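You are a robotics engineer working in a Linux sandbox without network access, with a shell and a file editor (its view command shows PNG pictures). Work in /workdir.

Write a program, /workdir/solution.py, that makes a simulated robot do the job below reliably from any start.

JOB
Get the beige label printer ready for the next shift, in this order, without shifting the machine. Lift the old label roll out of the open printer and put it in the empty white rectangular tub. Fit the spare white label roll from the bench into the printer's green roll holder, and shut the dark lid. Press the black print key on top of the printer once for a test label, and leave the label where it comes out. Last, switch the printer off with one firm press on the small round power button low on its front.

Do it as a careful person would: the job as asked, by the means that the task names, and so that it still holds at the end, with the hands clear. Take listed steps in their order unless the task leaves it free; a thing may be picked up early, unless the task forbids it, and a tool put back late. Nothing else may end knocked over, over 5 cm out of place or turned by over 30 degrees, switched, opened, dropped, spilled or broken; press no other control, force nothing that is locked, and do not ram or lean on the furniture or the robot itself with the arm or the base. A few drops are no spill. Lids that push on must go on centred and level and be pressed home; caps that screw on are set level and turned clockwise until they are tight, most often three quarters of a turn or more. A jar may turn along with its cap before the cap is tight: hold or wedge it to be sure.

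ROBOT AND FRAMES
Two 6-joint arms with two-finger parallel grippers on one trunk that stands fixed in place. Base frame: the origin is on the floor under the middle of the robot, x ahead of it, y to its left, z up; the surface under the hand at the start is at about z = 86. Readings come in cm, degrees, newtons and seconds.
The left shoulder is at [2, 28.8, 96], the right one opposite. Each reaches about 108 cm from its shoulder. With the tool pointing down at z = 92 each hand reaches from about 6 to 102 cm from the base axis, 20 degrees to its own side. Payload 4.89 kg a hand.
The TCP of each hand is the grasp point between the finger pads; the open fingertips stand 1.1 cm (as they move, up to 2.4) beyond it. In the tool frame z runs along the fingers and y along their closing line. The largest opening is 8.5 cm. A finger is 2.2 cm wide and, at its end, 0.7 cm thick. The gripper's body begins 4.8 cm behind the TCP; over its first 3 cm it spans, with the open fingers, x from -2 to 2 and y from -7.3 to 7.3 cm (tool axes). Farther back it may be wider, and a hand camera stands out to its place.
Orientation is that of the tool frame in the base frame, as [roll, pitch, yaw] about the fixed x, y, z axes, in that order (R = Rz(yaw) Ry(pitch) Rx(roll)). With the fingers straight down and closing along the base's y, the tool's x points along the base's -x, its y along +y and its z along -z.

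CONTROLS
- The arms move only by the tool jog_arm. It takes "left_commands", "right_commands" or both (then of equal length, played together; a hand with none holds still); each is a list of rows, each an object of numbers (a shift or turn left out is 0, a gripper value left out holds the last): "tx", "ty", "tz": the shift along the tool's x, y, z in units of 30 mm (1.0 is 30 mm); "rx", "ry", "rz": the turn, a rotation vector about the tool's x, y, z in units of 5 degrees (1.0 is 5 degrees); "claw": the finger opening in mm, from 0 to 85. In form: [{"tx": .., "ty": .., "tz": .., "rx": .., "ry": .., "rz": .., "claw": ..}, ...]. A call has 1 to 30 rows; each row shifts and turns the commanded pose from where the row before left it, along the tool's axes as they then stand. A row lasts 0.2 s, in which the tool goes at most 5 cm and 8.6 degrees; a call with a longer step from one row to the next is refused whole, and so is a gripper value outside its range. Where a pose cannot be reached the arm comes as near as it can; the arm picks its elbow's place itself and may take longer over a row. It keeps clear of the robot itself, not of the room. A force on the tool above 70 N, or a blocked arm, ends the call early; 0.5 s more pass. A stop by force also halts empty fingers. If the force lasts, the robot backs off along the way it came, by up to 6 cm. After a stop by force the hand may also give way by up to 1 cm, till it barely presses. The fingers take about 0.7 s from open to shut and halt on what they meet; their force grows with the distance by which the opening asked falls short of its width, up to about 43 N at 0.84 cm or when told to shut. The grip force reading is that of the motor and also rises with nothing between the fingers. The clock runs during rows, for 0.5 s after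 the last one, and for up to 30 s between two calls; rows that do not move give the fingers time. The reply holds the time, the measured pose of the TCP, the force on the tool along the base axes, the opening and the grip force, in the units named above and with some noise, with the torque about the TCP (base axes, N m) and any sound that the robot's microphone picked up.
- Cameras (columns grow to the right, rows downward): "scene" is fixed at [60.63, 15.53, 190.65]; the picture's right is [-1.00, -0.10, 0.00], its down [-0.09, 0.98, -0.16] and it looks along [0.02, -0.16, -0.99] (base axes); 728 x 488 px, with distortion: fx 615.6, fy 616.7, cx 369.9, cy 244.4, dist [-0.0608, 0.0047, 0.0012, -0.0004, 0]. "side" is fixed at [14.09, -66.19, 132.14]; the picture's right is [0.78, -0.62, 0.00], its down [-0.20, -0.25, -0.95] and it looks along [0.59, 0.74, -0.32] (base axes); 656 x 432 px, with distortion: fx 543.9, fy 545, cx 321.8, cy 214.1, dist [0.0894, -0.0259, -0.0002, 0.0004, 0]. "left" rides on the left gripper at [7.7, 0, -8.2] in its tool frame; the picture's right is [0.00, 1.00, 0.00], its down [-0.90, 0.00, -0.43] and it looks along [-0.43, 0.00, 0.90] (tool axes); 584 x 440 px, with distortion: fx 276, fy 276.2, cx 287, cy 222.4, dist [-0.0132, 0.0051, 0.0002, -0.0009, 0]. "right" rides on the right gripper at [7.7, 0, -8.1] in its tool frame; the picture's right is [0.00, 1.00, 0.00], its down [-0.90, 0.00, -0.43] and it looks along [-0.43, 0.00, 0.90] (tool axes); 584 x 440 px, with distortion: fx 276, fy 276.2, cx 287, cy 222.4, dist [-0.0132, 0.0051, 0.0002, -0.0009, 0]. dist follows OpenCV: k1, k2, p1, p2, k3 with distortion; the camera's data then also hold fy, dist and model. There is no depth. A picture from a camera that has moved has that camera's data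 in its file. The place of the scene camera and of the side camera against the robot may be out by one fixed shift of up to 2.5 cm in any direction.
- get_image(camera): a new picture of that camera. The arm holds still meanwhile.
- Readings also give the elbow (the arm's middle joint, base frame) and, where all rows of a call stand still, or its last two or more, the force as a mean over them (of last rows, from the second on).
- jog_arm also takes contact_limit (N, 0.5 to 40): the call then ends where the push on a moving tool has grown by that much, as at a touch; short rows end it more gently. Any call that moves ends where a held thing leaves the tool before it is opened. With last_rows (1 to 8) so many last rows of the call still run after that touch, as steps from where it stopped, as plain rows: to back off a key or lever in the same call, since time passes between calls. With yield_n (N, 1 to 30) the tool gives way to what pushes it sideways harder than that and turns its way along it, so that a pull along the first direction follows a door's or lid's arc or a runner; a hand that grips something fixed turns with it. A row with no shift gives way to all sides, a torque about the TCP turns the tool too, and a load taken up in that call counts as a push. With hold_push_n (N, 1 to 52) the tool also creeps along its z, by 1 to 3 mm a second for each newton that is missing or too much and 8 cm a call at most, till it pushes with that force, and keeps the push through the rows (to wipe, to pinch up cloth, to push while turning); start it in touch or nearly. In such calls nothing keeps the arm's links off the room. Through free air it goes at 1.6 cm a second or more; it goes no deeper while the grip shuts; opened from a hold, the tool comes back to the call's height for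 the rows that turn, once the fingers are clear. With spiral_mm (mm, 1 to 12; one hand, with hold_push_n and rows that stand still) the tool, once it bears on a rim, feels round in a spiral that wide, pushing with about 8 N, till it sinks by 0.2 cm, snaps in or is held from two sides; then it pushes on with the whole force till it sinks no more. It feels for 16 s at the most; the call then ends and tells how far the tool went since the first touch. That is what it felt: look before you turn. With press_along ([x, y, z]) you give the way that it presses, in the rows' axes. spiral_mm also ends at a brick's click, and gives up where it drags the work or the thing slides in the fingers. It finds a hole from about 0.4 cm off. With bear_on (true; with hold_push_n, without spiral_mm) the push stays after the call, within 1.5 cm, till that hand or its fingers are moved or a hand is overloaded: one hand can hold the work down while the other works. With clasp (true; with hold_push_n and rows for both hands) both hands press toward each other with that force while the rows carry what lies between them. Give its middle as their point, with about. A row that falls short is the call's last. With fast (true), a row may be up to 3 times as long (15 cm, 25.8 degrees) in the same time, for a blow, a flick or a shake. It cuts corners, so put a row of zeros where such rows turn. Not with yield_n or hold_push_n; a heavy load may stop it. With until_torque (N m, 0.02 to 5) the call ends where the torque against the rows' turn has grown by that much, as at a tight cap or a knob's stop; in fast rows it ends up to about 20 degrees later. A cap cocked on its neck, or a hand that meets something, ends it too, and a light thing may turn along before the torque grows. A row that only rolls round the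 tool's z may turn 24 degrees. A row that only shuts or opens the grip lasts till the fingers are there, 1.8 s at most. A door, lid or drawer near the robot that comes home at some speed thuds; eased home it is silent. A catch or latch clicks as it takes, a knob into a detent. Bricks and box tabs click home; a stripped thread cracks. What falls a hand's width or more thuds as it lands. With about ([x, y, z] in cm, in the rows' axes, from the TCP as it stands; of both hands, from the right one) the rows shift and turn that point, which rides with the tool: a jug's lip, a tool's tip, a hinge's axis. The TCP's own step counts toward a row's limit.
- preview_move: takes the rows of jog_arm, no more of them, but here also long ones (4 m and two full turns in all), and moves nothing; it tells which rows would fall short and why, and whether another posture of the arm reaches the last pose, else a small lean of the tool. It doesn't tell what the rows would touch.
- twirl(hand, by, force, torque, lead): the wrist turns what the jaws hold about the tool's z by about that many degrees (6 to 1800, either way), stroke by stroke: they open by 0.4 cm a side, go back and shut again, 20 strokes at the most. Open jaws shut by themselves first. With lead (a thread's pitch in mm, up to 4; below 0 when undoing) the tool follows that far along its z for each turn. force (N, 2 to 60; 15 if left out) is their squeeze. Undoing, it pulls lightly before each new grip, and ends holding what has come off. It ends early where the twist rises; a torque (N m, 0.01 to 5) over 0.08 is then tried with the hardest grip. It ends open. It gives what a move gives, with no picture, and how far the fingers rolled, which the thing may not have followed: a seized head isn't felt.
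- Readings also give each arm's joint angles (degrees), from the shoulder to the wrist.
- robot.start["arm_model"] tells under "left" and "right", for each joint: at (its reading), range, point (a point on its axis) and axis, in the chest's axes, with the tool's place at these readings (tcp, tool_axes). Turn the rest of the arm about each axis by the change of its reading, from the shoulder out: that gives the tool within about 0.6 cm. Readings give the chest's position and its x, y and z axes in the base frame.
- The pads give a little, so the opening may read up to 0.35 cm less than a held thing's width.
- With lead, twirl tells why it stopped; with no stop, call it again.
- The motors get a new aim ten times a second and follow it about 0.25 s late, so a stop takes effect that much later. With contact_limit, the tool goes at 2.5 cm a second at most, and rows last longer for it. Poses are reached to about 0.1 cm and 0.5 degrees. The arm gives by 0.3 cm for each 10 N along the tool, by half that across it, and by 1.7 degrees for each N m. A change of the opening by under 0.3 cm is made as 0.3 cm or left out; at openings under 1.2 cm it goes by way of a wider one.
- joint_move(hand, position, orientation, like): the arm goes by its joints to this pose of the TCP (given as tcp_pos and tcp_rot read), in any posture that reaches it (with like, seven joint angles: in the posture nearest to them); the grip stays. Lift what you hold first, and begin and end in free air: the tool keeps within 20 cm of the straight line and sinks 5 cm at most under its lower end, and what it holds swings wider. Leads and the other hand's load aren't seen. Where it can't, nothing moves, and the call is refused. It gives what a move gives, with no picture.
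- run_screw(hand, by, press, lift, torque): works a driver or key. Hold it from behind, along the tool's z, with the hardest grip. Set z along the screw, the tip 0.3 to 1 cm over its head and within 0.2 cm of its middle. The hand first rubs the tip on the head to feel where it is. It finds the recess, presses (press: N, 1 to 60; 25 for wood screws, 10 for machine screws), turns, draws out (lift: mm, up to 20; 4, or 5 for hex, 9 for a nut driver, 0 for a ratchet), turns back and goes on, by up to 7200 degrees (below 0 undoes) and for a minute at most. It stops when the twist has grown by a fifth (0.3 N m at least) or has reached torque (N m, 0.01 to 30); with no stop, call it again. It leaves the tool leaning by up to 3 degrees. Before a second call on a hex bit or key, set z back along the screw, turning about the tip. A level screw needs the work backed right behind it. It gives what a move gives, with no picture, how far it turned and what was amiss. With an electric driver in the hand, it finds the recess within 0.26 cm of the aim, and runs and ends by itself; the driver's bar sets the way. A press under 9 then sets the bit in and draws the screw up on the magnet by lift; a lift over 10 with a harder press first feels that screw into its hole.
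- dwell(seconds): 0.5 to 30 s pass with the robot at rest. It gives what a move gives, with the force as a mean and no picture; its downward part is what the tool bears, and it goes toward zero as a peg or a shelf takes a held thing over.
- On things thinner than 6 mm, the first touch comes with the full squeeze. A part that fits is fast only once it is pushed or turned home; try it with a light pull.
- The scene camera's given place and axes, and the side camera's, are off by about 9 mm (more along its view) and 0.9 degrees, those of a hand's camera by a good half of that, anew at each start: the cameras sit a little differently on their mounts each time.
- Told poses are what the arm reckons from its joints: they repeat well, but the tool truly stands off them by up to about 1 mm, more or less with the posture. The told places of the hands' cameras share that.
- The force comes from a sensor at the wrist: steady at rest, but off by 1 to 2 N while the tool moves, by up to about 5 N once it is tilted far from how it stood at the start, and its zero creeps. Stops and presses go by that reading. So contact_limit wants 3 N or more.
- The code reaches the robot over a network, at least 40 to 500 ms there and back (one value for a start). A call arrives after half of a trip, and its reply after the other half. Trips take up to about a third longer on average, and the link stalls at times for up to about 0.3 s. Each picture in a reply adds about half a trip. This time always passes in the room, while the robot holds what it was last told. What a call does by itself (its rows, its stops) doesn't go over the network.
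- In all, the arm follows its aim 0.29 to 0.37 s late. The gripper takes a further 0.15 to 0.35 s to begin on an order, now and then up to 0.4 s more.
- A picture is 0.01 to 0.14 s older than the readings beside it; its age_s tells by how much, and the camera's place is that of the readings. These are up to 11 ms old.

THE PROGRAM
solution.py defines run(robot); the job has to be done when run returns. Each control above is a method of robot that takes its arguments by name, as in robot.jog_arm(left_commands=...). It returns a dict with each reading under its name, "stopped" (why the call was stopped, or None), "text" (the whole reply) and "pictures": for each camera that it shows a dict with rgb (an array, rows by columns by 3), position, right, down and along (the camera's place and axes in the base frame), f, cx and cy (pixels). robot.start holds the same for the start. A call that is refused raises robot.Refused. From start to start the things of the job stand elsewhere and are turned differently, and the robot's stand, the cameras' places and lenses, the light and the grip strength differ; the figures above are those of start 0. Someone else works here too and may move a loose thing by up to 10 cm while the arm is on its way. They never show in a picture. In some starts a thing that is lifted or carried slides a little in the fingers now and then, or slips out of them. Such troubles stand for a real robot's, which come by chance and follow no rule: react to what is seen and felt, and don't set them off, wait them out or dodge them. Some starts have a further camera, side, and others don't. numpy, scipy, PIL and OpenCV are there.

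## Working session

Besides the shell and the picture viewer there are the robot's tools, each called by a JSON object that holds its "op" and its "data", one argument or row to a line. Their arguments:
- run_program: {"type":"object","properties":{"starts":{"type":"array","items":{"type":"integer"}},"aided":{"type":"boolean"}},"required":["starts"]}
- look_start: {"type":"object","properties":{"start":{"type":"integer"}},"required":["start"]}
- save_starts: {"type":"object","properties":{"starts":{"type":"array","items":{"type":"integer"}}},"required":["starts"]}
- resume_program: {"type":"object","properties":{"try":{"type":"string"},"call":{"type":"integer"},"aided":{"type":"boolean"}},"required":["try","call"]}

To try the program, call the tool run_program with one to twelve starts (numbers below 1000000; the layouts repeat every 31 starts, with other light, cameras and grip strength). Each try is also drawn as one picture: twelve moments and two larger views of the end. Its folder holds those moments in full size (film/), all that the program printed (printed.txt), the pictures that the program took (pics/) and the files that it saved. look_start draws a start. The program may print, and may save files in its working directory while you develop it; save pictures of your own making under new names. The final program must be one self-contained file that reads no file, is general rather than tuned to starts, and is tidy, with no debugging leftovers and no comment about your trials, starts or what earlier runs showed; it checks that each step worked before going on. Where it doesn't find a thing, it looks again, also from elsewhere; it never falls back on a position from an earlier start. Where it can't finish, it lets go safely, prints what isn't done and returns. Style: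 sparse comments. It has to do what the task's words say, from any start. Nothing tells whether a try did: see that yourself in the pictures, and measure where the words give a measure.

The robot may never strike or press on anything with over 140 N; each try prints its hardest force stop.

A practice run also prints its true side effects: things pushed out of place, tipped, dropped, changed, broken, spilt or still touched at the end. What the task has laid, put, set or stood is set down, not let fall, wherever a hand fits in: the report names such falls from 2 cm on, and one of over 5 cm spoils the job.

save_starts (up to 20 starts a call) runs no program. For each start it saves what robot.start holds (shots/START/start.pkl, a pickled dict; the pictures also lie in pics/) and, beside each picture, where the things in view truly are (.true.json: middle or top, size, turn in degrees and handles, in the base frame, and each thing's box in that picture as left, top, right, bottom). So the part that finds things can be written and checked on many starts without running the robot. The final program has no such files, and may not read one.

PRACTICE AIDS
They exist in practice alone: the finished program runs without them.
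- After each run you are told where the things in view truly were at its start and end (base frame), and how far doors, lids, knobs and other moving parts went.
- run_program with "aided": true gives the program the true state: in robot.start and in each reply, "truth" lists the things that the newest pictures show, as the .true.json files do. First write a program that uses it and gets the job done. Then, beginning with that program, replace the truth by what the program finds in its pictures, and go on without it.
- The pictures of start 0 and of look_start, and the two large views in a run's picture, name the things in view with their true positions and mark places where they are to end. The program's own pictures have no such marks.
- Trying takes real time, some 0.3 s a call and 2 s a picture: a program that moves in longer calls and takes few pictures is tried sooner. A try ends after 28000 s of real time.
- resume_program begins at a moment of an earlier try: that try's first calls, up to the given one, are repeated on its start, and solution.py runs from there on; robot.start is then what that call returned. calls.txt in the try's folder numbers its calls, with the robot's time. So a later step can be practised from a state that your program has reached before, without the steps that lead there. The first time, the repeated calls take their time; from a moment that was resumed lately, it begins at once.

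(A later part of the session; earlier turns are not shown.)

```bash
cd /workdir && sed -n 1,420p src/d_job.py
```

```text
# ---------------------------------------------------------------- ways to hold a roll

def roll_in_fingers(tilt):
    """Where a roll lies in the tool frame when the fingertips stay clear of the holder's side plates."""
    height = 1.45 + 1.1 * np.sin(np.radians(abs(tilt)))
    return np.array([0.0, 0.0, fingertip(ROLL_WIDTH)]) - height * UP @ tool(0, tilt)


def grasps(roll):
    """Pairs of tool axes and load: by the roll's two faces, or round its middle."""
    yaw, lean = np.degrees(np.arctan2(-roll[3], roll[4])), np.degrees(np.arcsin(np.clip(roll[5], -1, 1)))
    frame = turn("xz", [lean, yaw])
    spins = range(0, 360, 20) if abs(lean) > 80 else range(-24, 25, 6)
    for flip in (0, 180):
        for tilt in (-20, -10, 0, 10, 17, 24, 30):
            yield frame @ tool(flip, tilt), Load(roll_in_fingers(tilt), tool(0, tilt).T, ROLL_WIDTH)
        for spin, tilt in itertools.product(spins, range(-65, 36, 10)):
            axes, own = frame @ turn("y", spin) @ tool(flip + 90, tilt), tool(90, tilt).T
            for along, aside in itertools.product((0.0, -1.2, 1.2, -2.2, 2.2), (0.0, -0.25, 0.25)):
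                yield axes, Load(np.array([0, aside, 0.4]) + along * own[:, 1], own, 2 * ROLL_RADIUS)


def approach(axes):
    """The steepest way up that open fingers can take without brushing what lies between them."""
    way = UP - axes[2, 1] * axes[:, 1]
    return way / norm(way)


# ---------------------------------------------------------------- the job

def known(*poses):
    return [pose for pose in poses if pose is not None]


class Job:
    def __init__(self, robot):
        self.robot, self.readings = robot, dict(robot.start)
        self.left, self.right = (Hand(robot, name, self.readings) for name in ("left", "right"))
        self.bench_z = NOMINAL_BENCH_Z
        self.printer = self.tub = self.old = self.spare = self.last_place = None
        self.lid_start, self.failed_grasps = LID_OPEN + 10, []

    # ---- getting about

    def clearance(self, points, position, axes):
        """How far points that ride with the tool stay from the bench, the tub and the printer with its lid open."""
        points = position + points @ axes.T
        if self.printer is None:
            return points[:, 2].min() - (self.bench_z + OVER_LID - 4.0)
        own = local(self.printer, points)
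        lid = (-LID_LENGTH - 0.5, BODY[0, 1], 0), (0, BODY[1, 1], LID_THICKNESS)
        distances = [own[:, 2], np.maximum(box_distance(own, *BODY), -box_distance(own, *BAY)),
                     box_distance(np.c_[own[:, 0], np.abs(own[:, 1]), own[:, 2]], *SIDE_PLATE), box_distance(own, *PLATEN),
                     box_distance(own, SHELF - (1.2, 3.75, 1.0), SHELF + (1.2, 3.75, 0.2)),
                     box_distance((own - HINGE) @ turn("y", LID_OPEN), *lid)]
        if self.tub is not None:
            own = local(self.tub, points)
            distances.append(np.maximum(box_distance(own, *TUB), -box_distance(own, *TUB_HOLLOW)))
        return np.min(distances)

    def over_bay(self, position):
        return self.printer is not None and box_distance(local(self.printer, position)[:2], *BAY[:, :2]) < 0

    def in_front(self, point, x):
        """The point, drawn forward to at most x in the printer's frame."""
        return point - max(local(self.printer, point)[0] - x, 0) * turn("z", self.printer[3])[:, 0]

    def above(self, points, position, axes):
        """The pose at travelling height over a pose, drawn forward where the open lid overhangs it."""
        top = np.r_[position[:2], max(position[2], self.bench_z + (OVER_LID if self.printer is None else TRAVEL_HEIGHT))]
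        if self.printer is None or top[2] < position[2] + 0.5:
            return top, axes
        tops = [top - shift * turn("z", self.printer[3])[:, 0] for shift in range(5)]
        return max(tops, key=lambda point: min(self.clearance(points, point, axes), 0.7)), axes

    def travel(self, hand, position, axes):
        """Up, across and down again; a roll leaves the bay over its side wall rather than over the keys."""
        points = gripper_points(hand.width)
        start, goal = self.above(points, *hand.pose), self.above(points, position, axes)
        way = [start, goal]
        if hand.load and self.over_bay(start[0]) and not self.over_bay(position):
            beside = local(self.printer, start[0])[0], np.copysign(9.0, local(self.printer, position)[1]), TRAVEL_HEIGHT
            way.insert(1, (place(self.printer, beside), start[1]))
        if self.printer is not None and min(self.clearance(points, *pose) for pose in between(start, way, 2, 10)[1:] or way) < 0.3:
            way = [start, *[(self.in_front(point, -13), turned) for point, turned in (start, goal)], goal]
        hand.move(*way, (position, axes), step=2.0 if hand.load else 3.5)

    def park(self, hand):
        position = np.array([40.0, hand.shoulder[1], self.bench_z + 30])
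        if norm(hand.pose[0] - position) > 1:
            self.travel(hand, position, tool())

    def other(self, hand):
        return self.right if hand is self.left else self.left

    def clear_away(self, hand):
        if hand.load:
            self.lay_aside(hand)
        self.park(hand)

    # ---- looking

    def calibrate_cameras(self):
        hands = self.left, self.right
        for x in (56.0, 50.0, 62.0):
            pictures = {hand: [] for hand in hands}
            for yaw, tilt, aside in ((0, -10, 0), (40, 8, -7), (0, 32, -9), (0, 32, 9), (-40, 8, 7)):
                axes = tool(yaw, tilt)
                positions = [viewpoint(np.array([x, y + aside, self.bench_z]), axes, 30) for y in (14, -22)]
                rows = [rows_along(hand.pose, [(position, axes)], 3.5) for hand, position in zip(hands, positions)]
                left, right = (part + [STILL] * (max(map(len, rows)) + 2 - len(part)) for part in rows)
                self.readings.update(self.robot.jog_arm(left_commands=left[:30], right_commands=right[:30]))
                for hand in hands:
                    pictures[hand].append(hand.picture())
            for hand in hands:
                hand.wood = np.median([bench_colour(p["rgb"][:int(p["cy"])]) for p in pictures[hand]], axis=0)
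                if hand.fix is None:
                    hand.fix = calibrate(pictures[hand], self.bench_z, hand.width)
            if all(hand.fix is not None for hand in hands):
                self.bench_z = np.mean([hand.fix[6] for hand in hands])
                return
        raise Trouble("the hand cameras could not be calibrated")

    def look_at(self, hand, point, distance, yaw=0.0, leans=(0,)):
        """Views of a point, one for each sideways lean of the hand; none if it is out of reach."""
        views, points = [], gripper_points(hand.width)
        for lean in leans:
            for farther, tilt in itertools.product((0, 7, 14), (5, 11, 18, 30, 42)):
                axes = turn("xz", [lean, yaw]) @ tool(0, tilt)
                position = viewpoint(point, axes, distance + farther)
                position[2] = max(position[2], self.bench_z + TRAVEL_HEIGHT)
                if self.clearance(points, position, axes) > 1.5 and hand.reaches((position, axes)):
                    self.travel(hand, position, axes)
                    views.append(hand.look(point))
                    break
            else:
                return []
        return views

    def hints(self, finder, pictures):
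        found = [f for name in ("scene", "side") if name in pictures
                 for f in finder([View(pictures[name], bench_colour(pictures[name]["rgb"]))])[:2]]
        return [f.pose for f in found if f.score > HINT_SCORE]

    def places_to_look(self, hand, finder, guesses):
        yield from guesses or self.hints(finder, self.robot.start["pictures"])
        if not hand.load:
            self.park(hand)
        yield from self.hints(finder, self.robot.get_image(camera="scene")["pictures"])
        for x, y in itertools.product((55, 78), (28, 5, -18, -40)):
            yield np.array([x, y, self.bench_z, 0.0])

    def seek(self, name, hand, finder, least_score, guesses, look):
        """A thing's pose from close by: at a guess, where the fixed cameras suggest, or anywhere on the bench."""
        for spot in self.places_to_look(hand, finder, guesses):
            for _ in range(3):
                views = look(spot)
                found = [f for f in finder(views) if f.score > least_score] if views else []
                if not found:
                    break
                if apart(found[0].pose, spot) < 4:
                    return found[0].pose, views
                spot = found[0].pose
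        raise OutOfReach(f"the {name} is not to be seen")

    def seek_printer(self, hand):
        def finder(views):
            return find_printer(views[0], self.bench_z, known(self.printer))

        def look(spot):
            return self.look_at(hand, place(spot, (-6.5, 0, DISPLAY[2])), 20, spot[3])

        self.printer, views = self.seek("printer", hand, finder, PRINTER_SCORE, known(self.printer), look)
        return views[0]

    def seek_tub(self, hand):
        def finder(views):
            return [f for f in find_tub(views[0], self.bench_z, known(self.tub))
                    if box_distance(local(self.printer, f.pose)[:2], *BODY[:, :2]) > 2]

        def look(spot):
            return self.look_at(hand, spot[:3] + (3.0 if hand.load else 0.0, 0.0, 2.0), 26)

        self.tub, _ = self.seek("tub", hand, finder, TUB_SCORE, known(self.tub), look)

    def seek_roll(self, hand, guess, other):
        """A roll's pose and the views of it; `other` is where the second roll was last seen."""
        def finder(views):
            return [f for f in find_rolls(views, self.bench_z, [self.seat()])
                    if apart(f.pose, other) > 11 and (len(views) == 1 or self.could_rest(f.pose))]

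        def look(spot):
            return self.look_at(hand, np.r_[spot[:2], self.bench_z + 5], 23, leans=(-20, 20))

        roll, views = self.seek("roll", hand, finder, ROLL_SCORE, known(self.last_place, guess), look)
        self.last_place = None
        if self.seated(roll):
            roll = self.seat()
        elif abs(roll[5]) < 0.12 and roll[2] < self.bench_z + ROLL_RADIUS + 0.6:
            roll = np.r_[roll[:2], self.bench_z + ROLL_RADIUS, unit(roll[3:5]), 0.0]
        return roll, views

    def could_rest(self, roll):
        """Whether a roll would be borne by the bench, the printer or the tub."""
        lying, upright = abs(roll[5]) < 0.25, abs(roll[5]) > 0.95
        on_bench = (lying or upright) and roll[2] < self.bench_z + ROLL_RADIUS + 1.2
        by_printer = box_distance(local(self.printer, roll), *BODY) < 5.5
        return on_bench or by_printer or (self.tub is not None and apart(roll, self.tub) < 12)

    def seat(self):
        return np.r_[place(self.printer, HOLDER), turn("z", self.printer[3])[:, 1]]

    def seated(self, roll):
        return norm(roll[:3] - self.seat()[:3]) < 1.0 and abs(roll[3:] @ self.seat()[3:]) > 0.98

    def in_tub(self, roll):
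        own = local(self.tub, roll)
        return (np.abs(own[:2]) < TUB[1, :2] - 2.5).all() and own[2] < ROLL_RADIUS + 1.3

    # ---- handling a roll

    def choose(self, hand, centre, options, doubtful=lambda points, position, axes: False):
        """The handiest of the pairs (axes, load) that is clear of things and in reach with a roll at `centre`."""
        def rank(option):
            axes, load = option
            return hand.awkwardness(centre, axes) + (load.width != ROLL_WIDTH) * (40 + 10 * norm(load.centre))

        options = sorted((option for option in options if option[0][2, 2] < -0.4), key=rank)
        points, too_far = {width: gripper_points(opening) for width, opening in OPENINGS.items()}, []
        for choosy, margin, (axes, load) in itertools.product((True, False), (0.4, 0.05), options):
            position, parts = centre - axes @ load.centre, points[load.width]
            if any(axes[:, 2] @ way > 0.999 for way in too_far) or self.clearance(parts, position, axes) < margin:
                continue
            hover = position + HOVER * approach(axes), axes
            top = self.above(parts, *hover)
            if min(self.clearance(parts, *pose) for pose in (hover, top)) < margin:
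                continue
            if choosy and doubtful(parts, position, axes):
                continue
            if hand.reaches(top, hover, (position, axes)):
                return position, axes, load
            too_far.append(axes[:, 2])
        if too_far:
            raise OutOfReach(f"the {hand.name} hand cannot reach")
        return None

    def nudge(self, hand, roll):
        """Pushes a roll, as low as the fingers can get, toward the middle of the bay or away from the printer."""
        offset = (self.seat()[:3] - roll[:3]) * (1, 1, 0)
        if self.over_bay(roll):
            way = turn("z", self.printer[3])[:, 0]
            way, stroke = way * np.copysign(1, offset @ way), min(abs(offset @ way) + 1.2, 3.5)
        else:
            way, stroke = -unit(offset), 3.5
        axes, points, edge = tool(self.printer[3], 20, 90), gripper_points(0), rims(roll)
        for point in sorted(edge[edge[:, 2] > roll[2]], key=lambda p: p @ way):
            start = touching(point - 0.3 * UP, way, axes) - 0.5 * way
            if min(self.clearance(points, start + distance * way, axes) for distance in (0, stroke)) > 0.25:
                break
        else:
            return
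        if not hand.reaches((start + 4 * UP, axes), (start + stroke * way, axes)):
            raise OutOfReach(f"the {hand.name} hand cannot reach")
        hand.grip(0)
        self.travel(hand, start + 4 * UP, axes)
        hand.feel(start, 0.3, 3)
        hand.feel(hand.pose[0] + stroke * way, 0.2, 5)
        hand.shift(4 * UP - way)

    def grasp_for(self, hand, roll, views):
        """Avoids grasps that failed before, and places where the views show other things than the known ones."""
        def doubtful(points, position, axes):
            points = position + points @ axes.T
            low = points[points[:, 2] < self.bench_z + 9]
            failed = any(norm(position - p) < 3 and abs(axes[:, 1] @ a[:, 1]) > 0.95 for p, a in self.failed_grasps)
            return failed or may_be_in_things(views, low).sum() > 3

        for view in views:
            view.hide(rims(roll, ROLL_RADIUS + 0.3))
            view.hide(place(self.printer, box_corners(BODY[0] - 0.5, BODY[1] + 0.5)))
            view.hide(place(self.tub, box_corners(TUB[0] - 0.5, TUB[1] + 0.5)))
        return self.choose(hand, roll[:3], grasps(roll), doubtful)

    def pick(self, hand, roll, views):
        chosen = self.grasp_for(hand, roll, views)
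        if chosen is None:
            self.nudge(hand, roll)
            raise Trouble("the fingers had no room round the roll")
        position, axes, load = chosen
        start = position + HOVER * approach(axes)
        hand.grip(OPENINGS[load.width])
        self.travel(hand, start, axes)
        if not self.over_bay(roll):
            seen = fit_roll([hand.look()], roll[None], np.array([1, 1, 0, 0, 0, 0]), (0.6, 0.35, 0.2, 0.1))
            if seen.score < 0.8 * ROLL_SCORE or apart(seen.pose, roll) > 0.7:
                raise Trouble("the roll is not where it was")
        if not hand.feel(position, 0.5, 6):
            hand.grip(0)
        if abs(hand.width - load.width) > 0.45:
            hand.grip(OPENINGS[load.width])
            hand.move((start, axes), step=1.0)
            self.failed_grasps.append((position, axes))
            raise Trouble("the fingers did not close on the roll")
        hand.load = load
        hand.shift(3 * approach(axes), step=0.5, contact_limit=9)

    def set_down(self, hand, centre, yaws):
        """Lays the held roll down by touch, with its middle at `centre` and its axis across one of the yaws."""
        load = hand.load
        options = [(turn("yz", [spin, yaw]) @ load.axes.T, load) for yaw in yaws for spin in range(-28, 29, 7)]
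        chosen = self.choose(hand, centre, options)
        if chosen is None:
            raise Trouble("there is no room to set the roll down")
        position, axes, _ = chosen
        self.travel(hand, position + (HOVER + 1.5) * UP, axes)
        if not hand.feel(position + 0.7 * UP, 0.4, 6):
            hand.feel(position - 1.0 * UP, 0.1, 4)
        if hand.pose[0][2] > position[2] + 2.2:
            hand.shift(2 * UP, step=1.0)
            raise Trouble("the roll met something on its way down")
        hand.grip(OPENINGS[load.width])
        hand.shift(HOVER * approach(axes), step=1.0)
        self.last_place = centre

    def lay_aside(self, hand):
        """Lays the held roll on bare bench in front of the printer."""
        near = place(self.printer, (-25, 0, 0))
        for view in self.look_at(hand, near + (5, 0, 0), 30):
            spot, room = bare_place(view, near)
            if room > 5.5:
                return self.set_down(hand, spot + ROLL_RADIUS * UP, (0, 180))
        raise Trouble("there is no room on the bench")

    # ---- the steps; each can be begun again from where it went wrong

    def survey(self, hand):
        self.seek_printer(hand)
        self.old = self.seat()
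        self.spare, _ = self.seek_roll(hand, None, self.old)

    def remove_old_roll(self, hand):
        if not hand.load:
            self.seek_tub(hand)
            self.seek_printer(hand)
            self.old, views = self.seek_roll(hand, self.old, self.spare)
            self.pick(hand, self.old, views)
        self.seek_tub(hand)
        self.set_down(hand, self.tub[:3] + (TUB_HOLLOW[0, 2] + ROLL_RADIUS) * UP, self.tub[3] + np.arange(0, 360, 90))
        self.old, _ = self.seek_roll(hand, None, self.spare)
        self.seek_tub(hand)
        if not self.in_tub(self.old):
            raise Trouble("the old roll does not lie in the tub")

    def fit_spare_roll(self, hand):
        if hand.load:
            self.lay_aside(hand)
        self.seek_printer(hand)
        self.spare, views = self.seek_roll(hand, self.spare, self.old)
        self.pick(hand, self.spare, views)
        if hand.load.width != ROLL_WIDTH:
            raise Trouble("the roll has to be taken again by its faces")
        self.set_down(hand, self.seat()[:3], self.printer[3] + np.array([0, 180]))
        self.spare, _ = self.seek_roll(hand, None, self.old)
        if not self.seated(self.spare):
            raise Trouble("the spare roll does not sit in the holder")

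    def shut_lid(self, hand):
        hand.grip(0)
        self.seek_printer(hand)
        axes = tool(self.printer[3], 40)
        edge = [HINGE + turn("y", angle) @ (-LID_LENGTH, 0, LID_THICKNESS) for angle in np.arange(self.lid_start, 15, -4)]
        arc = [(point - axes @ (1.1, 0, 0.4), axes) for point in place(self.printer, edge)]
        over = arc[0][0] + 4.5 * UP, axes
        if not hand.reaches(over, arc[0]):
            raise OutOfReach(f"the {hand.name} hand cannot reach behind the lid")
        self.travel(hand, *over)
        self.lid_start = min(self.lid_start + 12, 112)
        hand.move(*arc, step=1.2, contact_limit=12)
        shut = touching(place(self.printer, HINGE + (-13, 0, LID_THICKNESS)), -UP, axes)
        touched = hand.feel(shut + 0.6 * UP, 0.4, 8) or hand.feel(shut - 0.6 * UP, 0.1, 6)
        height = hand.pose[0][2] - shut[2]
        hand.shift(3 * UP)
        if not touched or abs(height) > 0.5 or not lid_covers_bay(self.seek_printer(hand), self.printer):
            raise Trouble("the lid did not come down")

    def press(self, hand, position, direction):
        """One even stroke onto a key and off again."""
        axes = hand.pose[1]
        hand.move((position - 0.7 * direction, axes), contact_limit=6)
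        stroke = rows_along(hand.pose, [(position + 0.6 * direction, axes)], 0.06)
        back = rows_along((position, axes), [(position - 1.2 * direction, axes)], 0.4)
        hand.play(stroke + back, contact_limit=5, last_rows=len(back))
        self.readings.update(self.robot.dwell(seconds=2))

    def print_label(self, hand):
        hand.grip(0)
        if label_is_out(self.seek_printer(hand), self.printer):
            return
        axes = tool(self.printer[3], 12)
        position = touching(place(self.printer, PRINT_KEY), -UP, axes)
        self.travel(hand, position + 2 * UP, axes)
        self.press(hand, position, -UP)
        if not label_is_out(self.seek_printer(hand), self.printer):
            raise Trouble("no test label came out")

    def switch_off(self, hand):
        hand.grip(0)
        if not display_is_lit(self.seek_printer(hand), self.printer):
            return
        frame = turn("z", self.printer[3])
        axes = tool(self.printer[3] + 20, 45, 130)
        position = touching(place(self.printer, POWER_KEY), frame[:, 0], axes)
        way = [(position + frame @ offset, axes) for offset in ((-9, -2, 12), (-5, -1, 1), (-1.2, 0, 0))]
        self.travel(hand, *way[0])
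        try:
            hand.move(*way[1:], contact_limit=6)
            self.press(hand, position, frame[:, 0])
        finally:
            hand.move(*way[1::-1])
        if display_is_lit(self.seek_printer(hand), self.printer):
```

```bash
cd /workdir && sed -n 420,470p src/d_job.py; cat src/z_debug.py src/z_drop.py; cat dev/dg.py dev/lg.sh
```

```text
        if display_is_lit(self.seek_printer(hand), self.printer):
            raise Trouble("the display is still lit")

    def do(self, step, hand, attempts):
        """Repeats a step until it has worked, and tells whether it did."""
        for _ in range(attempts):
            try:
                self.clear_away(self.other(hand))
                step(hand)
                return True
            except (Trouble, self.robot.Refused) as trouble:
                print(f"Trouble: {trouble}.")
                if isinstance(trouble, Slip):
                    self.last_place = hand.pose[0]
                    hand.grip(OPENINGS[ROLL_WIDTH])
                if isinstance(trouble, OutOfReach):
                    hand = self.other(hand)
        return False

    def withdraw(self):
        for hand in sorted((self.left, self.right), key=lambda h: -h.pose[0][0]):
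            with suppress(Trouble, self.robot.Refused):
                self.clear_away(hand)
            with suppress(Trouble, self.robot.Refused):
                if hand.load:
                    hand.feel(np.r_[hand.pose[0][:2], self.bench_z], 0.4, 5)
                    hand.grip(8.5)
                self.park(hand)


def run(robot):
    job = Job(robot)
    steps = [("find the printer and the spare roll", job.survey, job.left, 4),
             ("put the old roll in the tub", job.remove_old_roll, job.right, 10),
             ("fit the spare roll", job.fit_spare_roll, job.left, 10),
             ("shut the lid", job.shut_lid, job.left, 4),
             ("print a test label", job.print_label, job.left, 3),
             ("switch the printer off", job.switch_off, job.left, 3)]
    try:
        job.calibrate_cameras()
        while steps and job.do(*steps[0][1:]):
            steps.pop(0)
    except (Trouble, robot.Refused) as trouble:
        print(f"Trouble: {trouble}.")
    job.withdraw()
    print("Not done: " + "; ".join(step[0] for step in steps) if steps else "The printer is ready and switched off.")


# ================= development wrapper (not part of the final file)
import pickle as _pickle, time as _time, traceback as _tb, random as _random, zlib as _zlib
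np.set_printoptions(suppress=True, precision=2, linewidth=200)
_L = open("log.txt", "w")
_S = {"truth": [], "n": 0, "step": "", "calls": 0, "drops": {}, "carry": False}
def _log(*a):
    print(*a, file=_L, flush=True)
def _tr():
    now = [f"{t['name'][-4:]} {t.get('centre', t.get('top'))} {t.get('yaw')}" for t in _S["truth"] if t["name"] in ("label roll", "label printer") or t["name"] == "sorting tub" and "top" in t]
    new = [x for x in now if x not in _S.get("old", [])]; _S["old"] = now
    return "; ".join(new)
class _Robot:
    def __init__(s, r): s._r = r; s.start = r.start; s.Refused = r.Refused
    def __getattr__(s, k):
        f = getattr(s._r, k)
        def g(**kw):
            h = "left" if "left_commands" in kw else "right"
            if k == "jog_arm" and _S["carry"] and _S["drops"].get(_S["step"]):
                rows = kw[h + "_commands"]; d = np.cumsum([3 * norm([r.get(a, 0) for a in ("tx", "ty", "tz")]) for r in rows])
                left = _S["drops"][_S["step"]][0]
                if d[-1] > left:
                    i = int(np.searchsorted(d, left)); _S["drops"][_S["step"]].pop(0)
                    rows = [dict(r) for r in rows[:i + 3]]; rows[i]["claw"] = 85.0
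                    r = f(**{h + "_commands": rows}); _S["calls"] += 1
                    _log("  DROP at", r[h + "_tcp_pos"], r.get("heard", "")); kw = {h + "_commands": [{"claw": 0.0}]}
                else: _S["drops"][_S["step"]][0] -= d[-1]
            r = f(**kw); _S["calls"] += 1
            if "truth" in r: _S["truth"] = r["truth"]
            if k == "jog_arm":
                o = {a: b for a, b in kw.items() if "commands" not in a}
                if o or r["stopped"] or r.get("heard") or "claw" in kw[h + "_commands"][0]:
                    _log(f"  #{_S['calls']} t{r['t']} {h} {len(kw[h+'_commands'])} {list(o.values())} -> {r[h+'_tcp_pos']} F{r[h+'_ft_force']} w{r[h+'_gripper_width']} {str(r['stopped'] or '')[:50]} {r.get('heard','')}")
            return r
        return g
_pic = Hand.picture
def _picture(self):
    p = _pic(self); _S["n"] += 1; j = _S["job"]
    name = f"v{_S['n']:02d}"
    if self.fix is not None:
        _pickle.dump(dict(pic=p, truth=_S["truth"], pose=self.pose, width=self.width, fix=self.fix, wood=self.wood, load=self.load and tuple(self.load), hand=self.name, step=_S["step"], bench=j.bench_z, printer=j.printer, tub=j.tub, what=_S.get("what")), open(name + ".pkl", "wb"))
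        _log(f" {name} #{_S['calls']} {self.name} {self.pose[0]} | {_tr()}")
    return p
Hand.picture = _picture
_depth = [0]
def _wrap(owner, name, show):
    f = getattr(owner, name) if isinstance(owner, type) else owner[name]
    def g(*a, **k):
        _depth[0] += not isinstance(owner, type)
        try: r = f(*a, **k)
        finally: _depth[0] -= not isinstance(owner, type)
        if not _depth[0]:
            s = show(r, *a)
            if s is not None: _log(f"   {name}: {s}")
        return r
    if isinstance(owner, type): setattr(owner, name, g)
    else: owner[name] = g
_f = lambda f: f"{np.round(f.pose, 2)} s{f.score:.2f}"
for _n in ("find_printer", "find_tub", "find_rolls"):
    _wrap(globals(), _n, lambda r, *a: " | ".join([_f(f) for f in r[:1]] + [_f(f) for f in r[1:] if apart(f.pose, r[0].pose) > 2][:1]))
_wrap(globals(), "fit_roll", lambda r, *a: _f(r))
_wrap(globals(), "darker_than_panel", lambda r, *a: f"{a[-1]} {r:.2f}")
_wrap(globals(), "bare_place", lambda r, *a: r)
_wrap(globals(), "calibrate", lambda r, *a: r)
_wrap(Job, "choose", lambda r, *a: r and f"{r[0]} z{r[1][:, 2]} y{r[1][:, 1]} {r[2].centre} {r[2].width}")
def _travel(self, hand, *a, f=Job.travel):
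    _S["carry"] = bool(hand.load)
    try: return f(self, hand, *a)
    finally: _S["carry"] = False
Job.travel = _travel
def _look_at(self, hand, point, *a, f=Job.look_at, **k):
    _S["what"] = ("pair" if "leans" in k else "one", _S["n"] + 1, point); return f(self, hand, point, *a, **k)
Job.look_at = _look_at
def _step(name):
    f = getattr(Job, name)
    def g(self, *a):
        _S["step"], _S["job"] = (_S["step"] if name in ("nudge", "lay_aside") else name), self; _log("==", name, "t", self.readings["t"], "call", _S["calls"])
        try: return f(self, *a)
        except Trouble as e:
            _log("   !!", e); raise
    setattr(Job, name, g)
for _n in ("calibrate_cameras", "nudge", "lay_aside", "survey", "remove_old_roll", "fit_spare_roll", "shut_lid", "print_label", "switch_off"): _step(_n)
_run = run
def run(robot):
    t0 = _time.time()
    _S["rng"] = _random.Random(_zlib.crc32(repr(robot.start["left_tcp_pos"]).encode()) + globals().get("_SEED", 0))
    if "_plan" in globals(): _plan()
    try: _run(_Robot(robot))
    except Exception:
        _log(_tb.format_exc()); print(_tb.format_exc()[-90:])
        robot = _Robot(robot); robot.dwell(seconds=2); _S["job"].left.picture(); _S["job"].right.picture(); robot.get_image(camera="scene"); _log(_tr())
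    _log("real time", _time.time() - t0, "cpu", _time.process_time())
_SEED = 1
def _plan():
    r = _S["rng"]
    _S["drops"] = {"remove_old_roll": [r.choice([r.uniform(1, 18), r.uniform(8, 18), r.uniform(18, 60)])], "fit_spare_roll": [r.choice([r.uniform(0, 24), r.uniform(22, 34), r.uniform(22, 34)])]}
    _log("plan", _S["drops"])
import sys,re,glob
import numpy as np
np.set_printoptions(suppress=True,precision=1,linewidth=200)
def arr(s): return np.array([float(x) for x in re.split(r'[ ,]+',s.strip(' []')) if x])
for r in sorted(sum((glob.glob('runs/'+p) for p in sys.argv[1:]),[])):
    L=open(r+'/log.txt').read().split('\n'); P=None; out=[]; on=False; last=None; prev=None
    for l in L:
        m=re.search(r'nter (\[[^]]*\])',l)
        if m and P is None: P=arr(m[1])+[2.5,0,-4.7]
        if 'DROP' in l or 'held thing lef' in l and not on:
            on=True; p=arr(re.search(r'(\[-?\d+\.\d+, [^]]*\])',l)[1]); out.append(f"\n  {'drop' if 'DROP' in l else 'SLIP'}@{p-P}")
        if 'find_rolls' in l and on:
            m=re.search(r'(\[[^]]*\]) s([-0-9.]+)',l); last=arr(m[1]); a=last[3:]*np.sign(last[4]+1e-9)
            last=f"{last[:3]-P}y{np.degrees(np.arctan2(-a[0],a[1])):.0f}l{np.degrees(np.arcsin(np.clip(a[2],-1,1))):.0f}"
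        if '== nudge' in l: out.append(f" {last} N")
        if '== lay_aside' in l: out.append(" ASIDE")
        if 'choose:' in l and on and last:
            out.append(f" {last} G{l.split()[-1]}" if last!=prev else " g"); prev=last; last=None
        if '!!' in l and on and 'no room round' not in l and 'slipped' not in l: out.append(' !'+l.split('!! ')[1][:22])
        if ' 7 [9]' in l and on: out.append(' ok'); on=False
        if 'Traceback' in l: out.append('CRASH')
    print(r[9:],re.sub(r' +',' ',''.join(out)).replace('[ ','['))
#!/bin/sh
# lg.sh run from to : a stretch of a run's log, compact
awk "/== $2/{p=1} /== $3/{p=0} p" /workdir/runs/$1/log.txt | sed 's/stopped in row/STOP/; s/ (\(left\|right\) hand): the force on the t.*//; s/   */ /g' | cut -c1-${4:-150}
```

```bash
cd /workdir && cat src/b_vision.py
```

```text
# ---------------------------------------------------------------- pictures

class Camera:
    """A picture's geometry. `fix` shifts and turns the told mount along its own axes."""

    def __init__(self, picture, fix=None):
        self.origin = np.array(picture["position"], float)
        axes = np.array([picture["right"], picture["down"], picture["along"]], float).T
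        self.axes = Rotation.from_matrix(axes).as_matrix()
        if fix is not None:
            self.origin = self.origin + self.axes @ fix[:3]
            self.axes = self.axes @ Rotation.from_rotvec(fix[3:6], degrees=True).as_matrix()
        self.focal = np.array([picture["f"], picture.get("fy", picture["f"])], float)
        self.centre = np.array([picture["cx"], picture["cy"]], float)
        self.dist = np.array(picture.get("dist", np.zeros(5)), float)

    def _distort(self, xy):
        k1, k2, p1, p2, k3 = self.dist
        x, y = xy[..., 0], xy[..., 1]
        r = np.minimum(x * x + y * y, 4.0)
        gain = 1 + r * (k1 + r * (k2 + r * k3))
        return np.stack([x * gain + 2 * p1 * x * y + p2 * (r + 2 * x * x),
                         y * gain + 2 * p2 * x * y + p1 * (r + 2 * y * y)], -1)

    def project(self, points):
        rays = (np.asarray(points, float) - self.origin) @ self.axes
        xy = rays[..., :2] / np.maximum(rays[..., 2:], 0.01)
        return self._distort(np.clip(xy, -3, 3)) * self.focal + self.centre

    def on_plane(self, pixels, z):
        seen = (np.asarray(pixels, float) - self.centre) / self.focal
        xy = seen
        for _ in range(4):
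            xy = xy + seen - self._distort(xy)
        rays = np.c_[xy, np.ones(len(xy))] @ self.axes.T
        return self.origin + rays * ((z - self.origin[2]) / rays[:, 2:])

    def scale(self, point):
        """Pixels to the cm at a point."""
        return self.focal[0] / max((point - self.origin) @ self.axes[:, 2], 3.0)


def ramp(values, zero, one):
    return np.clip((values - zero) / (one - zero), 0, 1)


def colour_terms(rgb):
    red, green, blue = np.log(cv2.GaussianBlur(rgb.astype(np.float32), (0, 0), 0.7) + 8).transpose(2, 0, 1)
    return red, green, blue, red - blue, green - (red + blue) / 2


def bench_colour(rgb):
    """Warmth and green tinge of the wooden bench, which take out a camera's colour cast."""
    _, green, _, warmth, tinge = colour_terms(rgb)
    wood = (warmth > np.percentile(warmth, 80) - 0.17) & (green > np.median(green) - 0.4)
    return np.median(warmth[wood]), np.median(tinge[wood])


class View(Camera):
    """A picture with its colour maps and a mask of the pixels that show the room.

    A close view has an `aim`, and things are only searched for round that point.
    """

    def __init__(self, picture, wood, fix=None, aim=None):
        super().__init__(picture, fix)
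        self.aim = aim
        red, green, blue, warmth, tinge = colour_terms(picture["rgb"])
        warmth, tinge, light = warmth - wood[0], tinge - wood[1], green - np.percentile(green, 75)
        yellow = ramp(tinge - 0.114 * warmth, 0.012, 0.065) * ramp(warmth, -0.42, -0.28) * ramp(light, -1.9, -1.4)
        self.maps = {"white": ramp(np.abs(warmth + 0.42), 0.375, 0.075) * ramp(light, -1.3, -0.9),
                     "paper": blue - ramp(warmth, -0.44, 0.0) * 0.6,
                     "cool": ramp(warmth, -0.1, -0.44),
                     "yellow": yellow,
                     "dark": -np.logaddexp(red, np.percentile(red, 75) - 0.3) / 0.6,
                     "dim": -np.exp(red) / 255,
                     "cyan": ramp(green - red, 0.15, 0.65)}
        self.free = np.ones(yellow.shape, np.uint8)
        self._blurred = {}

    def hide(self, points):
        hull = cv2.convexHull(self.project(points).round().astype(np.int32))
        cv2.fillConvexPoly(self.free, hull, 0)

    def shows(self, pixels):
        return map_coordinates(self.free, [pixels[..., 1], pixels[..., 0]], order=0) > 0

    def read(self, name, pixels, blur=0.0):
        key = name, round(blur * 2) / 2
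        if key not in self._blurred:
            self._blurred[key] = cv2.GaussianBlur(self.maps[name], (0, 0), key[1]) if key[1] else self.maps[name]
        return map_coordinates(self._blurred[key], [pixels[..., 1], pixels[..., 0]], order=1, mode="nearest")

    def patch(self, name, pose, centre, half_x, half_y, pitch=0.1):
        """A level rectangle of a thing, seen square on."""
        x, y = np.meshgrid(np.arange(-half_x, half_x, pitch), np.arange(-half_y, half_y, pitch), indexing="ij")
        return self.read(name, self.project(place(pose, np.stack([x, y, 0 * x], -1) + centre)))


# ---------------------------------------------------------------- outlines of the things
# An outline is a list of (colour map, pixels, outward normals); the map is high on the inner side.

def border(name, pixels, count):
    hull = cv2.convexHull(pixels.astype(np.float32))[:, 0].astype(float)
    sides = np.roll(hull, -1, axis=0) - hull
    lengths = norm(sides, axis=1) + 1e-9
    ends = np.cumsum(lengths)
    along = (np.arange(count) + 0.5) / count * ends[-1]
    i = np.searchsorted(ends, along)
    tangents = sides[i] / lengths[i, None]
    points = hull[i] + tangents * (along - ends[i] + lengths[i])[:, None]
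    return name, points, np.c_[tangents[:, 1], -tangents[:, 0]]


def curve(name, pixels, inside):
    tangents = np.gradient(pixels, axis=0)
    normals = np.c_[tangents[:, 1], -tangents[:, 0]] / (norm(tangents, axis=1)[:, None] + 1e-9)
    return name, pixels, normals * np.sign(np.sum(normals * (pixels - inside)))


def printer_outline(view, pose):
    shelf = border("dark", view.project(place(pose, rectangle(SHELF, 1.2, 3.75))), 24)
    return [border("dark", view.project(place(pose, circle(PRINT_KEY - 0.15 * UP, 1.11))), 32),
            border("dark", view.project(place(pose, rectangle(DISPLAY, 0.8, 2.1))), 48), shelf]


def tub_outline(view, pose):
    return [border("white", view.project(place(pose, box_corners(*TUB))), 120)]


def contrasts(view, outline, pose, reach):
    """For each edge, the contrast across it at its samples; nan where the picture does not show them."""
    span = max(reach * view.scale(pose[:3]), 1.0)
    result = []
    for name, pixels, normals in outline(view, pose):
        across = pixels + np.multiply.outer([-span, span], normals)
        inner, outer = view.read(name, across, (span - 1) / 2)
        result.append(np.where(view.shows(across).all(0), np.minimum(inner - outer, 1.0), np.nan))
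    return result


def fit(views, outline, pose, steps, reaches):
    """Slides an outline onto the pictures along the rows of `steps` (changes of pose worth about 1 cm)."""
    pose, steps = np.array(pose, float), np.asarray(steps, float)

    def cost(x, start, reach):
        values = np.concatenate([edge for view in views for edge in contrasts(view, outline, start + x @ steps, reach)])
        shown = np.isfinite(values)
        return -values[shown].sum() / max(shown.sum(), 0.35 * len(values))

    for reach in reaches:
        simplex = np.r_[np.zeros((1, len(steps))), reach * np.eye(len(steps))]
        best = minimize(cost, simplex[0], (pose, reach), "Nelder-Mead",
                        options={"initial_simplex": simplex, "xatol": reach / 12, "fatol": 1.0})
        pose = pose + best.x @ steps
    return Found(pose, -best.fun)


def plan_peaks(view, name, z, patterns, count, fill=1):
    """Best places (x, y, yaw) of patterns of weighted rectangles in a plan of the bench at height z."""
    pitch = 0.3
    x, y = np.meshgrid(np.arange(30, 115, pitch), np.arange(-70, 60, pitch), indexing="ij")
    pixels = view.project(np.stack([x, y, np.full_like(x, z)], -1))
    shown = view.shows(pixels)
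    plan = view.read(name, pixels).astype(np.float32)
    plan[~shown] = np.median(plan[shown]) if shown.any() else 0
    plan = cv2.morphologyEx(plan, cv2.MORPH_CLOSE, np.ones((fill, fill), np.uint8))
    best, yaws = np.full(plan.shape, -np.inf, np.float32), np.zeros(plan.shape)
    u, v = np.mgrid[-36:37, -36:37] * pitch
    for yaw, parts in patterns:
        c, s = np.cos(np.radians(yaw)), np.sin(np.radians(yaw))
        kernel = np.zeros(u.shape, np.float32)
        for weight, (mid_x, mid_y), (half_x, half_y) in parts:
            part = (np.abs(c * u + s * v - mid_x) < half_x) & (np.abs(c * v - s * u - mid_y) < half_y)
            kernel += weight * part / part.sum()
        response = cv2.filter2D(plan, -1, kernel)
        yaws[response > best] = yaw
        best = np.maximum(best, response)
    peaks = (best == cv2.dilate(best, np.ones((13, 13), np.uint8))) & shown
    if view.aim is not None:
        peaks &= np.hypot(x - view.aim[0], y - view.aim[1]) < SEARCH_RADIUS
    order = np.argsort(-best[peaks])[:count]
    return np.c_[x[peaks], y[peaks], yaws[peaks]][order]


# ---------------------------------------------------------------- finding the things
# Each finder lists what it found, best first; it tries the `likely` poses besides its own search.

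def on_bench(yaw_step):
    return np.diag([1.0, 1.0, 0.0, yaw_step])[[0, 1, 3]]


def ranked(found):
    return sorted(found, key=lambda f: -f.score)


def fit_printer(view, pose):
    steps = on_bench(10.0)
    steps[2, :2] = np.radians(10.0) * turn("z", pose[3])[:2, 1] * -DISPLAY[0]
    pose = fit([view], printer_outline, pose, steps, (0.45, 0.25, 0.1)).pose
    key, display, shelf = contrasts(view, printer_outline, pose, 0.15)
    if not np.isfinite(np.r_[key, display]).all():
        return Found(pose, 0.0)
    second = np.nanmax([np.percentile(key, 35), np.percentile(shelf, 35)])
    return Found(pose, min(np.percentile(display, 35), second))


def find_printer(view, bench_z, likely):
    key, display, panel = (0, -4), (0, 3.9), (0, 0)
    parts = [(1, key, (0.8, 0.8)), (-0.7, key, (1.8, 1.9)), (1.5, display, (0.8, 2.1)),
             (-1.3, display, (1.6, 2.5)), (-0.5, panel, (1.6, 1.5))]
    patterns = [(yaw, parts) for yaw in range(-60, 61, 6)]
    peaks = [peak for fill in (1, 5) for peak in plan_peaks(view, "dark", bench_z + DISPLAY[2], patterns, 6, fill)]
    parts = [(1, display, (0.6, 1.8)), (-1, display, (2.0, 2.6))]
    peaks += list(plan_peaks(view, "cyan", bench_z + DISPLAY[2], [(yaw, parts) for yaw, _ in patterns], 3))
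    poses = [np.r_[place(np.array([x, y, bench_z, yaw]), [-DISPLAY[0], 0, 0]), yaw] for x, y, yaw in peaks]
    return ranked(fit_printer(view, pose) for pose in poses + likely)


def darker_than_panel(view, printer, centre, half_x, half_y, percentile):
    panel = np.median(view.patch("dark", printer, (DISPLAY[0], -0.5, DISPLAY[2]), 1.2, 1.5))
    return np.percentile(view.patch("dark", printer, centre, half_x, half_y), percentile) - panel


def lid_covers_bay(view, printer):
    return darker_than_panel(view, printer, (-1.5, 0, HINGE[2] + LID_THICKNESS), 3, 3, 30) > 0.08


def label_is_out(view, printer):
    return darker_than_panel(view, printer, SHELF + 0.5 * UP, 0.7, 2.2, 40) < 0.55


def display_is_lit(view, printer):
    return darker_than_panel(view, printer, DISPLAY, 0.55, 1.7, 10) < 0.6


def fit_tub(view, pose):
    pose = fit([view], tub_outline, pose, on_bench(9.0), (0.5, 0.2)).pose
    rim = contrasts(view, tub_outline, pose, 0.3)[0]
    return Found(pose, np.nanpercentile(rim, 20) if np.isfinite(rim).mean() > 0.6 else 0.0)


def find_tub(view, bench_z, likely):
    parts = [(2, (0, 0), TUB[1, :2]), (-2, (0, 0), TUB[1, :2] + 2.2)]
    patterns = [(yaw, parts) for yaw in range(0, 180, 12)]
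    found = [fit_tub(view, pose) for pose in likely]
    for x, y, yaw in plan_peaks(view, "white", bench_z + TUB[1, 2] * 0.6, patterns, 6):
        starts = [fit([view], tub_outline, [x, y, bench_z, yaw + extra], on_bench(9.0), (1.2,))
                  for extra in (0, 45, 90, 135)]
        found.append(fit_tub(view, ranked(starts)[0].pose))
    return ranked(found)


def roll_evidence(view, rolls, reach):
    """Weighted sum of the contrasts at a roll's edges, and of the weights, for many poses (middle, axis) at once."""
    centres, axes = rolls[:, None, :3], rolls[:, None, 3:]
    eye = view.origin - centres
    offset = np.sum(eye * axes, -1)
    toward = unit(eye - offset[..., None] * axes)
    aside, distance = np.cross(axes, toward), np.sum(eye * toward, -1)
    limit = np.arccos(ROLL_RADIUS / np.maximum(distance, ROLL_RADIUS))
    side_seen = ramp((distance - ROLL_RADIUS) / norm(eye, axis=-1), 0.0, 0.5)
    face_seen = ramp((np.abs(offset) - ROLL_WIDTH / 2) / norm(eye, axis=-1), 0.1, 0.45)
    scale = view.scale(np.median(rolls[:, :3], axis=0))
    reach = max(reach, 1 / scale)

    def pixels(along, angle, radius):
        along, angle = np.broadcast_arrays(along, angle)
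        ring = np.cos(angle)[..., None] * toward + np.sin(angle)[..., None] * aside
        return view.project(centres + along[..., None] * axes + radius * ring)

    sides, spread = np.tile([-1.0, 1.0], 12), np.linspace(-0.88, 0.88, 24)
    round_face, face = np.linspace(0, 2 * np.pi, 24, endpoint=False), np.sign(offset) * ROLL_WIDTH / 2
    label = pixels(sides * (LABEL_WIDTH / 2 - reach), spread * limit, ROLL_RADIUS)
    margin = pixels(sides * (LABEL_WIDTH / 2 + min(reach, 0.12)), spread * limit, ROLL_RADIUS)
    edges = [("paper", side_seen / 2, label, pixels(sides * (LABEL_WIDTH / 2 + reach), spread * limit, ROLL_RADIUS)),
             ("cool", side_seen / 2, label, margin), ("yellow", side_seen, margin, label),
             ("paper", side_seen, *(pixels(spread * LABEL_WIDTH / 2, sides * limit, ROLL_RADIUS + r) for r in (-reach, reach))),
             ("yellow", face_seen * 0.7, *(pixels(face, round_face, ROLL_RADIUS + r) for r in (-reach, reach))),
             ("yellow", face_seen * 0.8, *(pixels(face, round_face, CORE_RADIUS + r) for r in (reach, -reach)))]
    total = weights = 0.0
    for name, weight, inner, outer in edges:
        contrast = view.read(name, inner, (reach * scale - 1) / 2) - view.read(name, outer, (reach * scale - 1) / 2)
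        shown = view.shows(inner) & view.shows(outer)
        total = total + np.mean(weight * shown * np.clip(contrast, -0.3, 0.8), axis=1)
        weights = weights + weight[:, 0] * np.maximum(shown.mean(1), 0.7)
    return total, weights


def fit_roll(views, rolls, freedom, reaches):
    """Breeds the best pose from rough ones; `freedom` scales the random steps."""
    random = np.random.default_rng(0)
    for i, reach in enumerate(reaches):
        parents, rolls = len(rolls), np.resize(rolls, (max(len(rolls), 400), 6))
        rolls[parents:] += random.normal(size=rolls[parents:].shape) * freedom * reach * 0.87 ** i
        rolls[:, 3:] = unit(rolls[:, 3:])
        total, weights = np.sum([roll_evidence(view, rolls, reach) for view in views], axis=0)
        scores = total / np.maximum(weights, 1e-6)
        rolls = rolls[np.argsort(-scores)[:max(48 >> i // 2, 4)]]
    return Found(rolls[0], scores.max())


def find_rolls(views, bench_z, likely):
    """With one view only, a roll is taken to rest on the bench."""
    random = np.random.default_rng(0)
    spots = [] if views[0].aim is None else [(np.r_[views[0].aim[:2], bench_z + 6], views[0])]
    for view, (name, half) in itertools.product(views, (("white", 2.6), ("yellow", 3.6))):
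        patterns = [(0, [(1, (0, 0), (half, half)), (-1, (0, 0), (half + 2.4, half + 2.4))])]
        for peak in plan_peaks(view, name, bench_z + 6, patterns, 5 // len(views)):
            if all(apart(peak, spot) > 2.5 for spot, _ in spots):
                spots.append((np.r_[peak[:2], bench_z + 6], view))
    found, rise = [], float(len(views) > 1)
    freedom, reaches = np.array([1, 1, rise, 0.25, 0.25, 0.25]), (0.9, 0.7, 0.5, 0.35, 0.25, 0.17, 0.12, 0.1, 0.1)
    for spot, view in spots:
        ray = (spot - view.origin) / (spot - view.origin)[2]
        centres = spot + ray * (rise * 9 * random.random((1500, 1)) ** 2 - 2.5)
        rolls = np.c_[centres + random.normal(size=centres.shape) * (1.3, 1.3, 0), random.normal(size=centres.shape)]
        found.append(fit_roll(views, rolls, freedom, reaches))
    for pose in [f.pose for f in ranked(found)[:2]] + likely:
        found.append(fit_roll(views, pose[None], freedom * 1.5, reaches[3:] + reaches[-2:]))
    return ranked(found)


def may_be_in_things(views, points):
    """Which points lie in front of something other than the bench in every view."""
    pixels = [view.project(points) for view in views]
    return np.all([view.shows(p) & (view.read("cool", p, 2) > 0.7) for view, p in zip(views, pixels)], axis=0)


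def bare_place(view, near):
    """A point of the bench with room round it, not far from `near`, and how much room."""
    pitch = 0.5
    x, y = np.meshgrid(np.arange(-16, 16, pitch), np.arange(-20, 20, pitch), indexing="ij")
    points = near + np.stack([x, y, 0 * x], -1)
    pixels = view.project(points)
    bare = view.shows(pixels) & (view.read("cool", pixels, 2) + view.read("yellow", pixels, 2) < 0.5)
    room = cv2.distanceTransform(np.pad(bare, 1).astype(np.uint8), cv2.DIST_L2, 5)[1:-1, 1:-1] * pitch
    best = np.unravel_index(np.argmax(np.minimum(room, 9.0) - 0.1 * np.hypot(x, y)), room.shape)
    return points[best], room[best]


# ---------------------------------------------------------------- the hand cameras' mounting error

def bench_matches(pictures, bench_z):
    """For pairs of pictures, the pixels that show the same specks of the bench."""
    sift = cv2.SIFT_create(1500, contrastThreshold=0.015)
    features = []
    for picture in pictures:
        grey = cv2.cvtColor(picture["rgb"][:int(picture["cy"]) + 15], cv2.COLOR_RGB2GRAY)
        points, descriptors = sift.detectAndCompute(grey, None)
        if len(points) > 20:
            features.append((picture, np.array([p.pt for p in points]) - 0.25, descriptors))
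    pairs = []
    for (a, a_points, a_marks), (b, b_points, b_marks) in itertools.combinations(features, 2):
        matches = [m for m, other in cv2.BFMatcher().knnMatch(a_marks, b_marks, k=2) if m.distance < 0.8 * other.distance]
        in_a, in_b = a_points[[m.queryIdx for m in matches]], b_points[[m.trainIdx for m in matches]]
        near = np.flatnonzero(norm(Camera(a).on_plane(in_a, bench_z) - Camera(b).on_plane(in_b, bench_z), axis=1) < 4)
        if len(near) >= 12:
            keep = near[::max(1, len(near) // 120)]
            pairs.append((a, in_a[keep], b, in_b[keep]))
    return pairs


def finger_outline(view, pose, axes, width):
    tip, gap = 1.1, width / 2
    lines = [((1.1, gap + 0.55, tip - 0.1), (1.1, gap + 0.15, tip - 0.1)),
             ((0.8, gap, tip), (-0.8, gap, tip)), ((-1.1, gap, tip - 0.4), (-1.1, gap, tip - 3.0))]
    return [curve("dim", view.project(pose[:3] + np.linspace(*line, 12) * (1, side, 1) @ axes.T),
                  view.project(pose[:3] + axes @ (0.3, side * (gap + 0.6), 0.0)))
            for line in lines for side in (-1, 1)]


def tool_pose(picture):
    """The tool's position and axes when a hand camera took a picture."""
    camera = Camera(picture)
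    axes = camera.axes @ CAMERA_AXES.T
    return camera.origin - axes @ CAMERA, axes


def calibrate(pictures, bench_z, width):
    """A hand camera's `fix` followed by the bench's height, or None.

    The open fingers, close to the lens, give its shift; the bench's grain in several views gives the rest.
    """
    pairs = bench_matches(pictures, bench_z)
    if len(pairs) < len(pictures):
        return None

    def misses(values, fix, free):
        fix = fix.copy()
        fix[free] = values
        return np.concatenate([(Camera(b, fix).project(Camera(a, fix).on_plane(in_a, fix[6])) - in_b).ravel()
                               for a, in_a, b, in_b in pairs])

    fix, free = np.r_[np.zeros(6), bench_z], list(range(7))
    for tolerance in (5.0, 1.5, 0.6):
        fix = least_squares(misses, fix, loss="cauchy", f_scale=tolerance, args=(fix, free)).x
    position, axes = tool_pose(pictures[0])
    brightest, free = dict(pictures[0], rgb=np.max([picture["rgb"] for picture in pictures], axis=0)), [3, 4, 5, 6]
    for reaches in ((0.5, 0.2, 0.08), (0.15, 0.06), (0.05,)):
        view = View(brightest, (0, 0), fix)
        steps = view.axes.T * [[1], [1], [2]]
        seen = fit([view], lambda v, pose: finger_outline(v, pose, axes, width), position, steps, reaches).pose
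        fix[:3] -= (seen - position) @ view.axes
        solution = least_squares(misses, fix[free], loss="cauchy", f_scale=0.6, args=(fix, free))
        fix[free] = solution.x
    return fix if np.median(np.abs(solution.fun)) < 1.2 else None
```

```bash
cd /workdir && ls runs | tail -8; ls runs/019_41*; grep -n "" runs/019_41*/log.txt | sed 's/stopped in row/STOP/; s/   */ /g' | cut -c1-170 | sed -n 18,70p
```

```text
018_start46
018_start47
018_start48
019_start39
019_start41
019_start42
019_start44
019_start46ls: cannot access 'runs/019_41*': No such file or directory
grep: runs/019_41*/log.txt: No such file or directory
```

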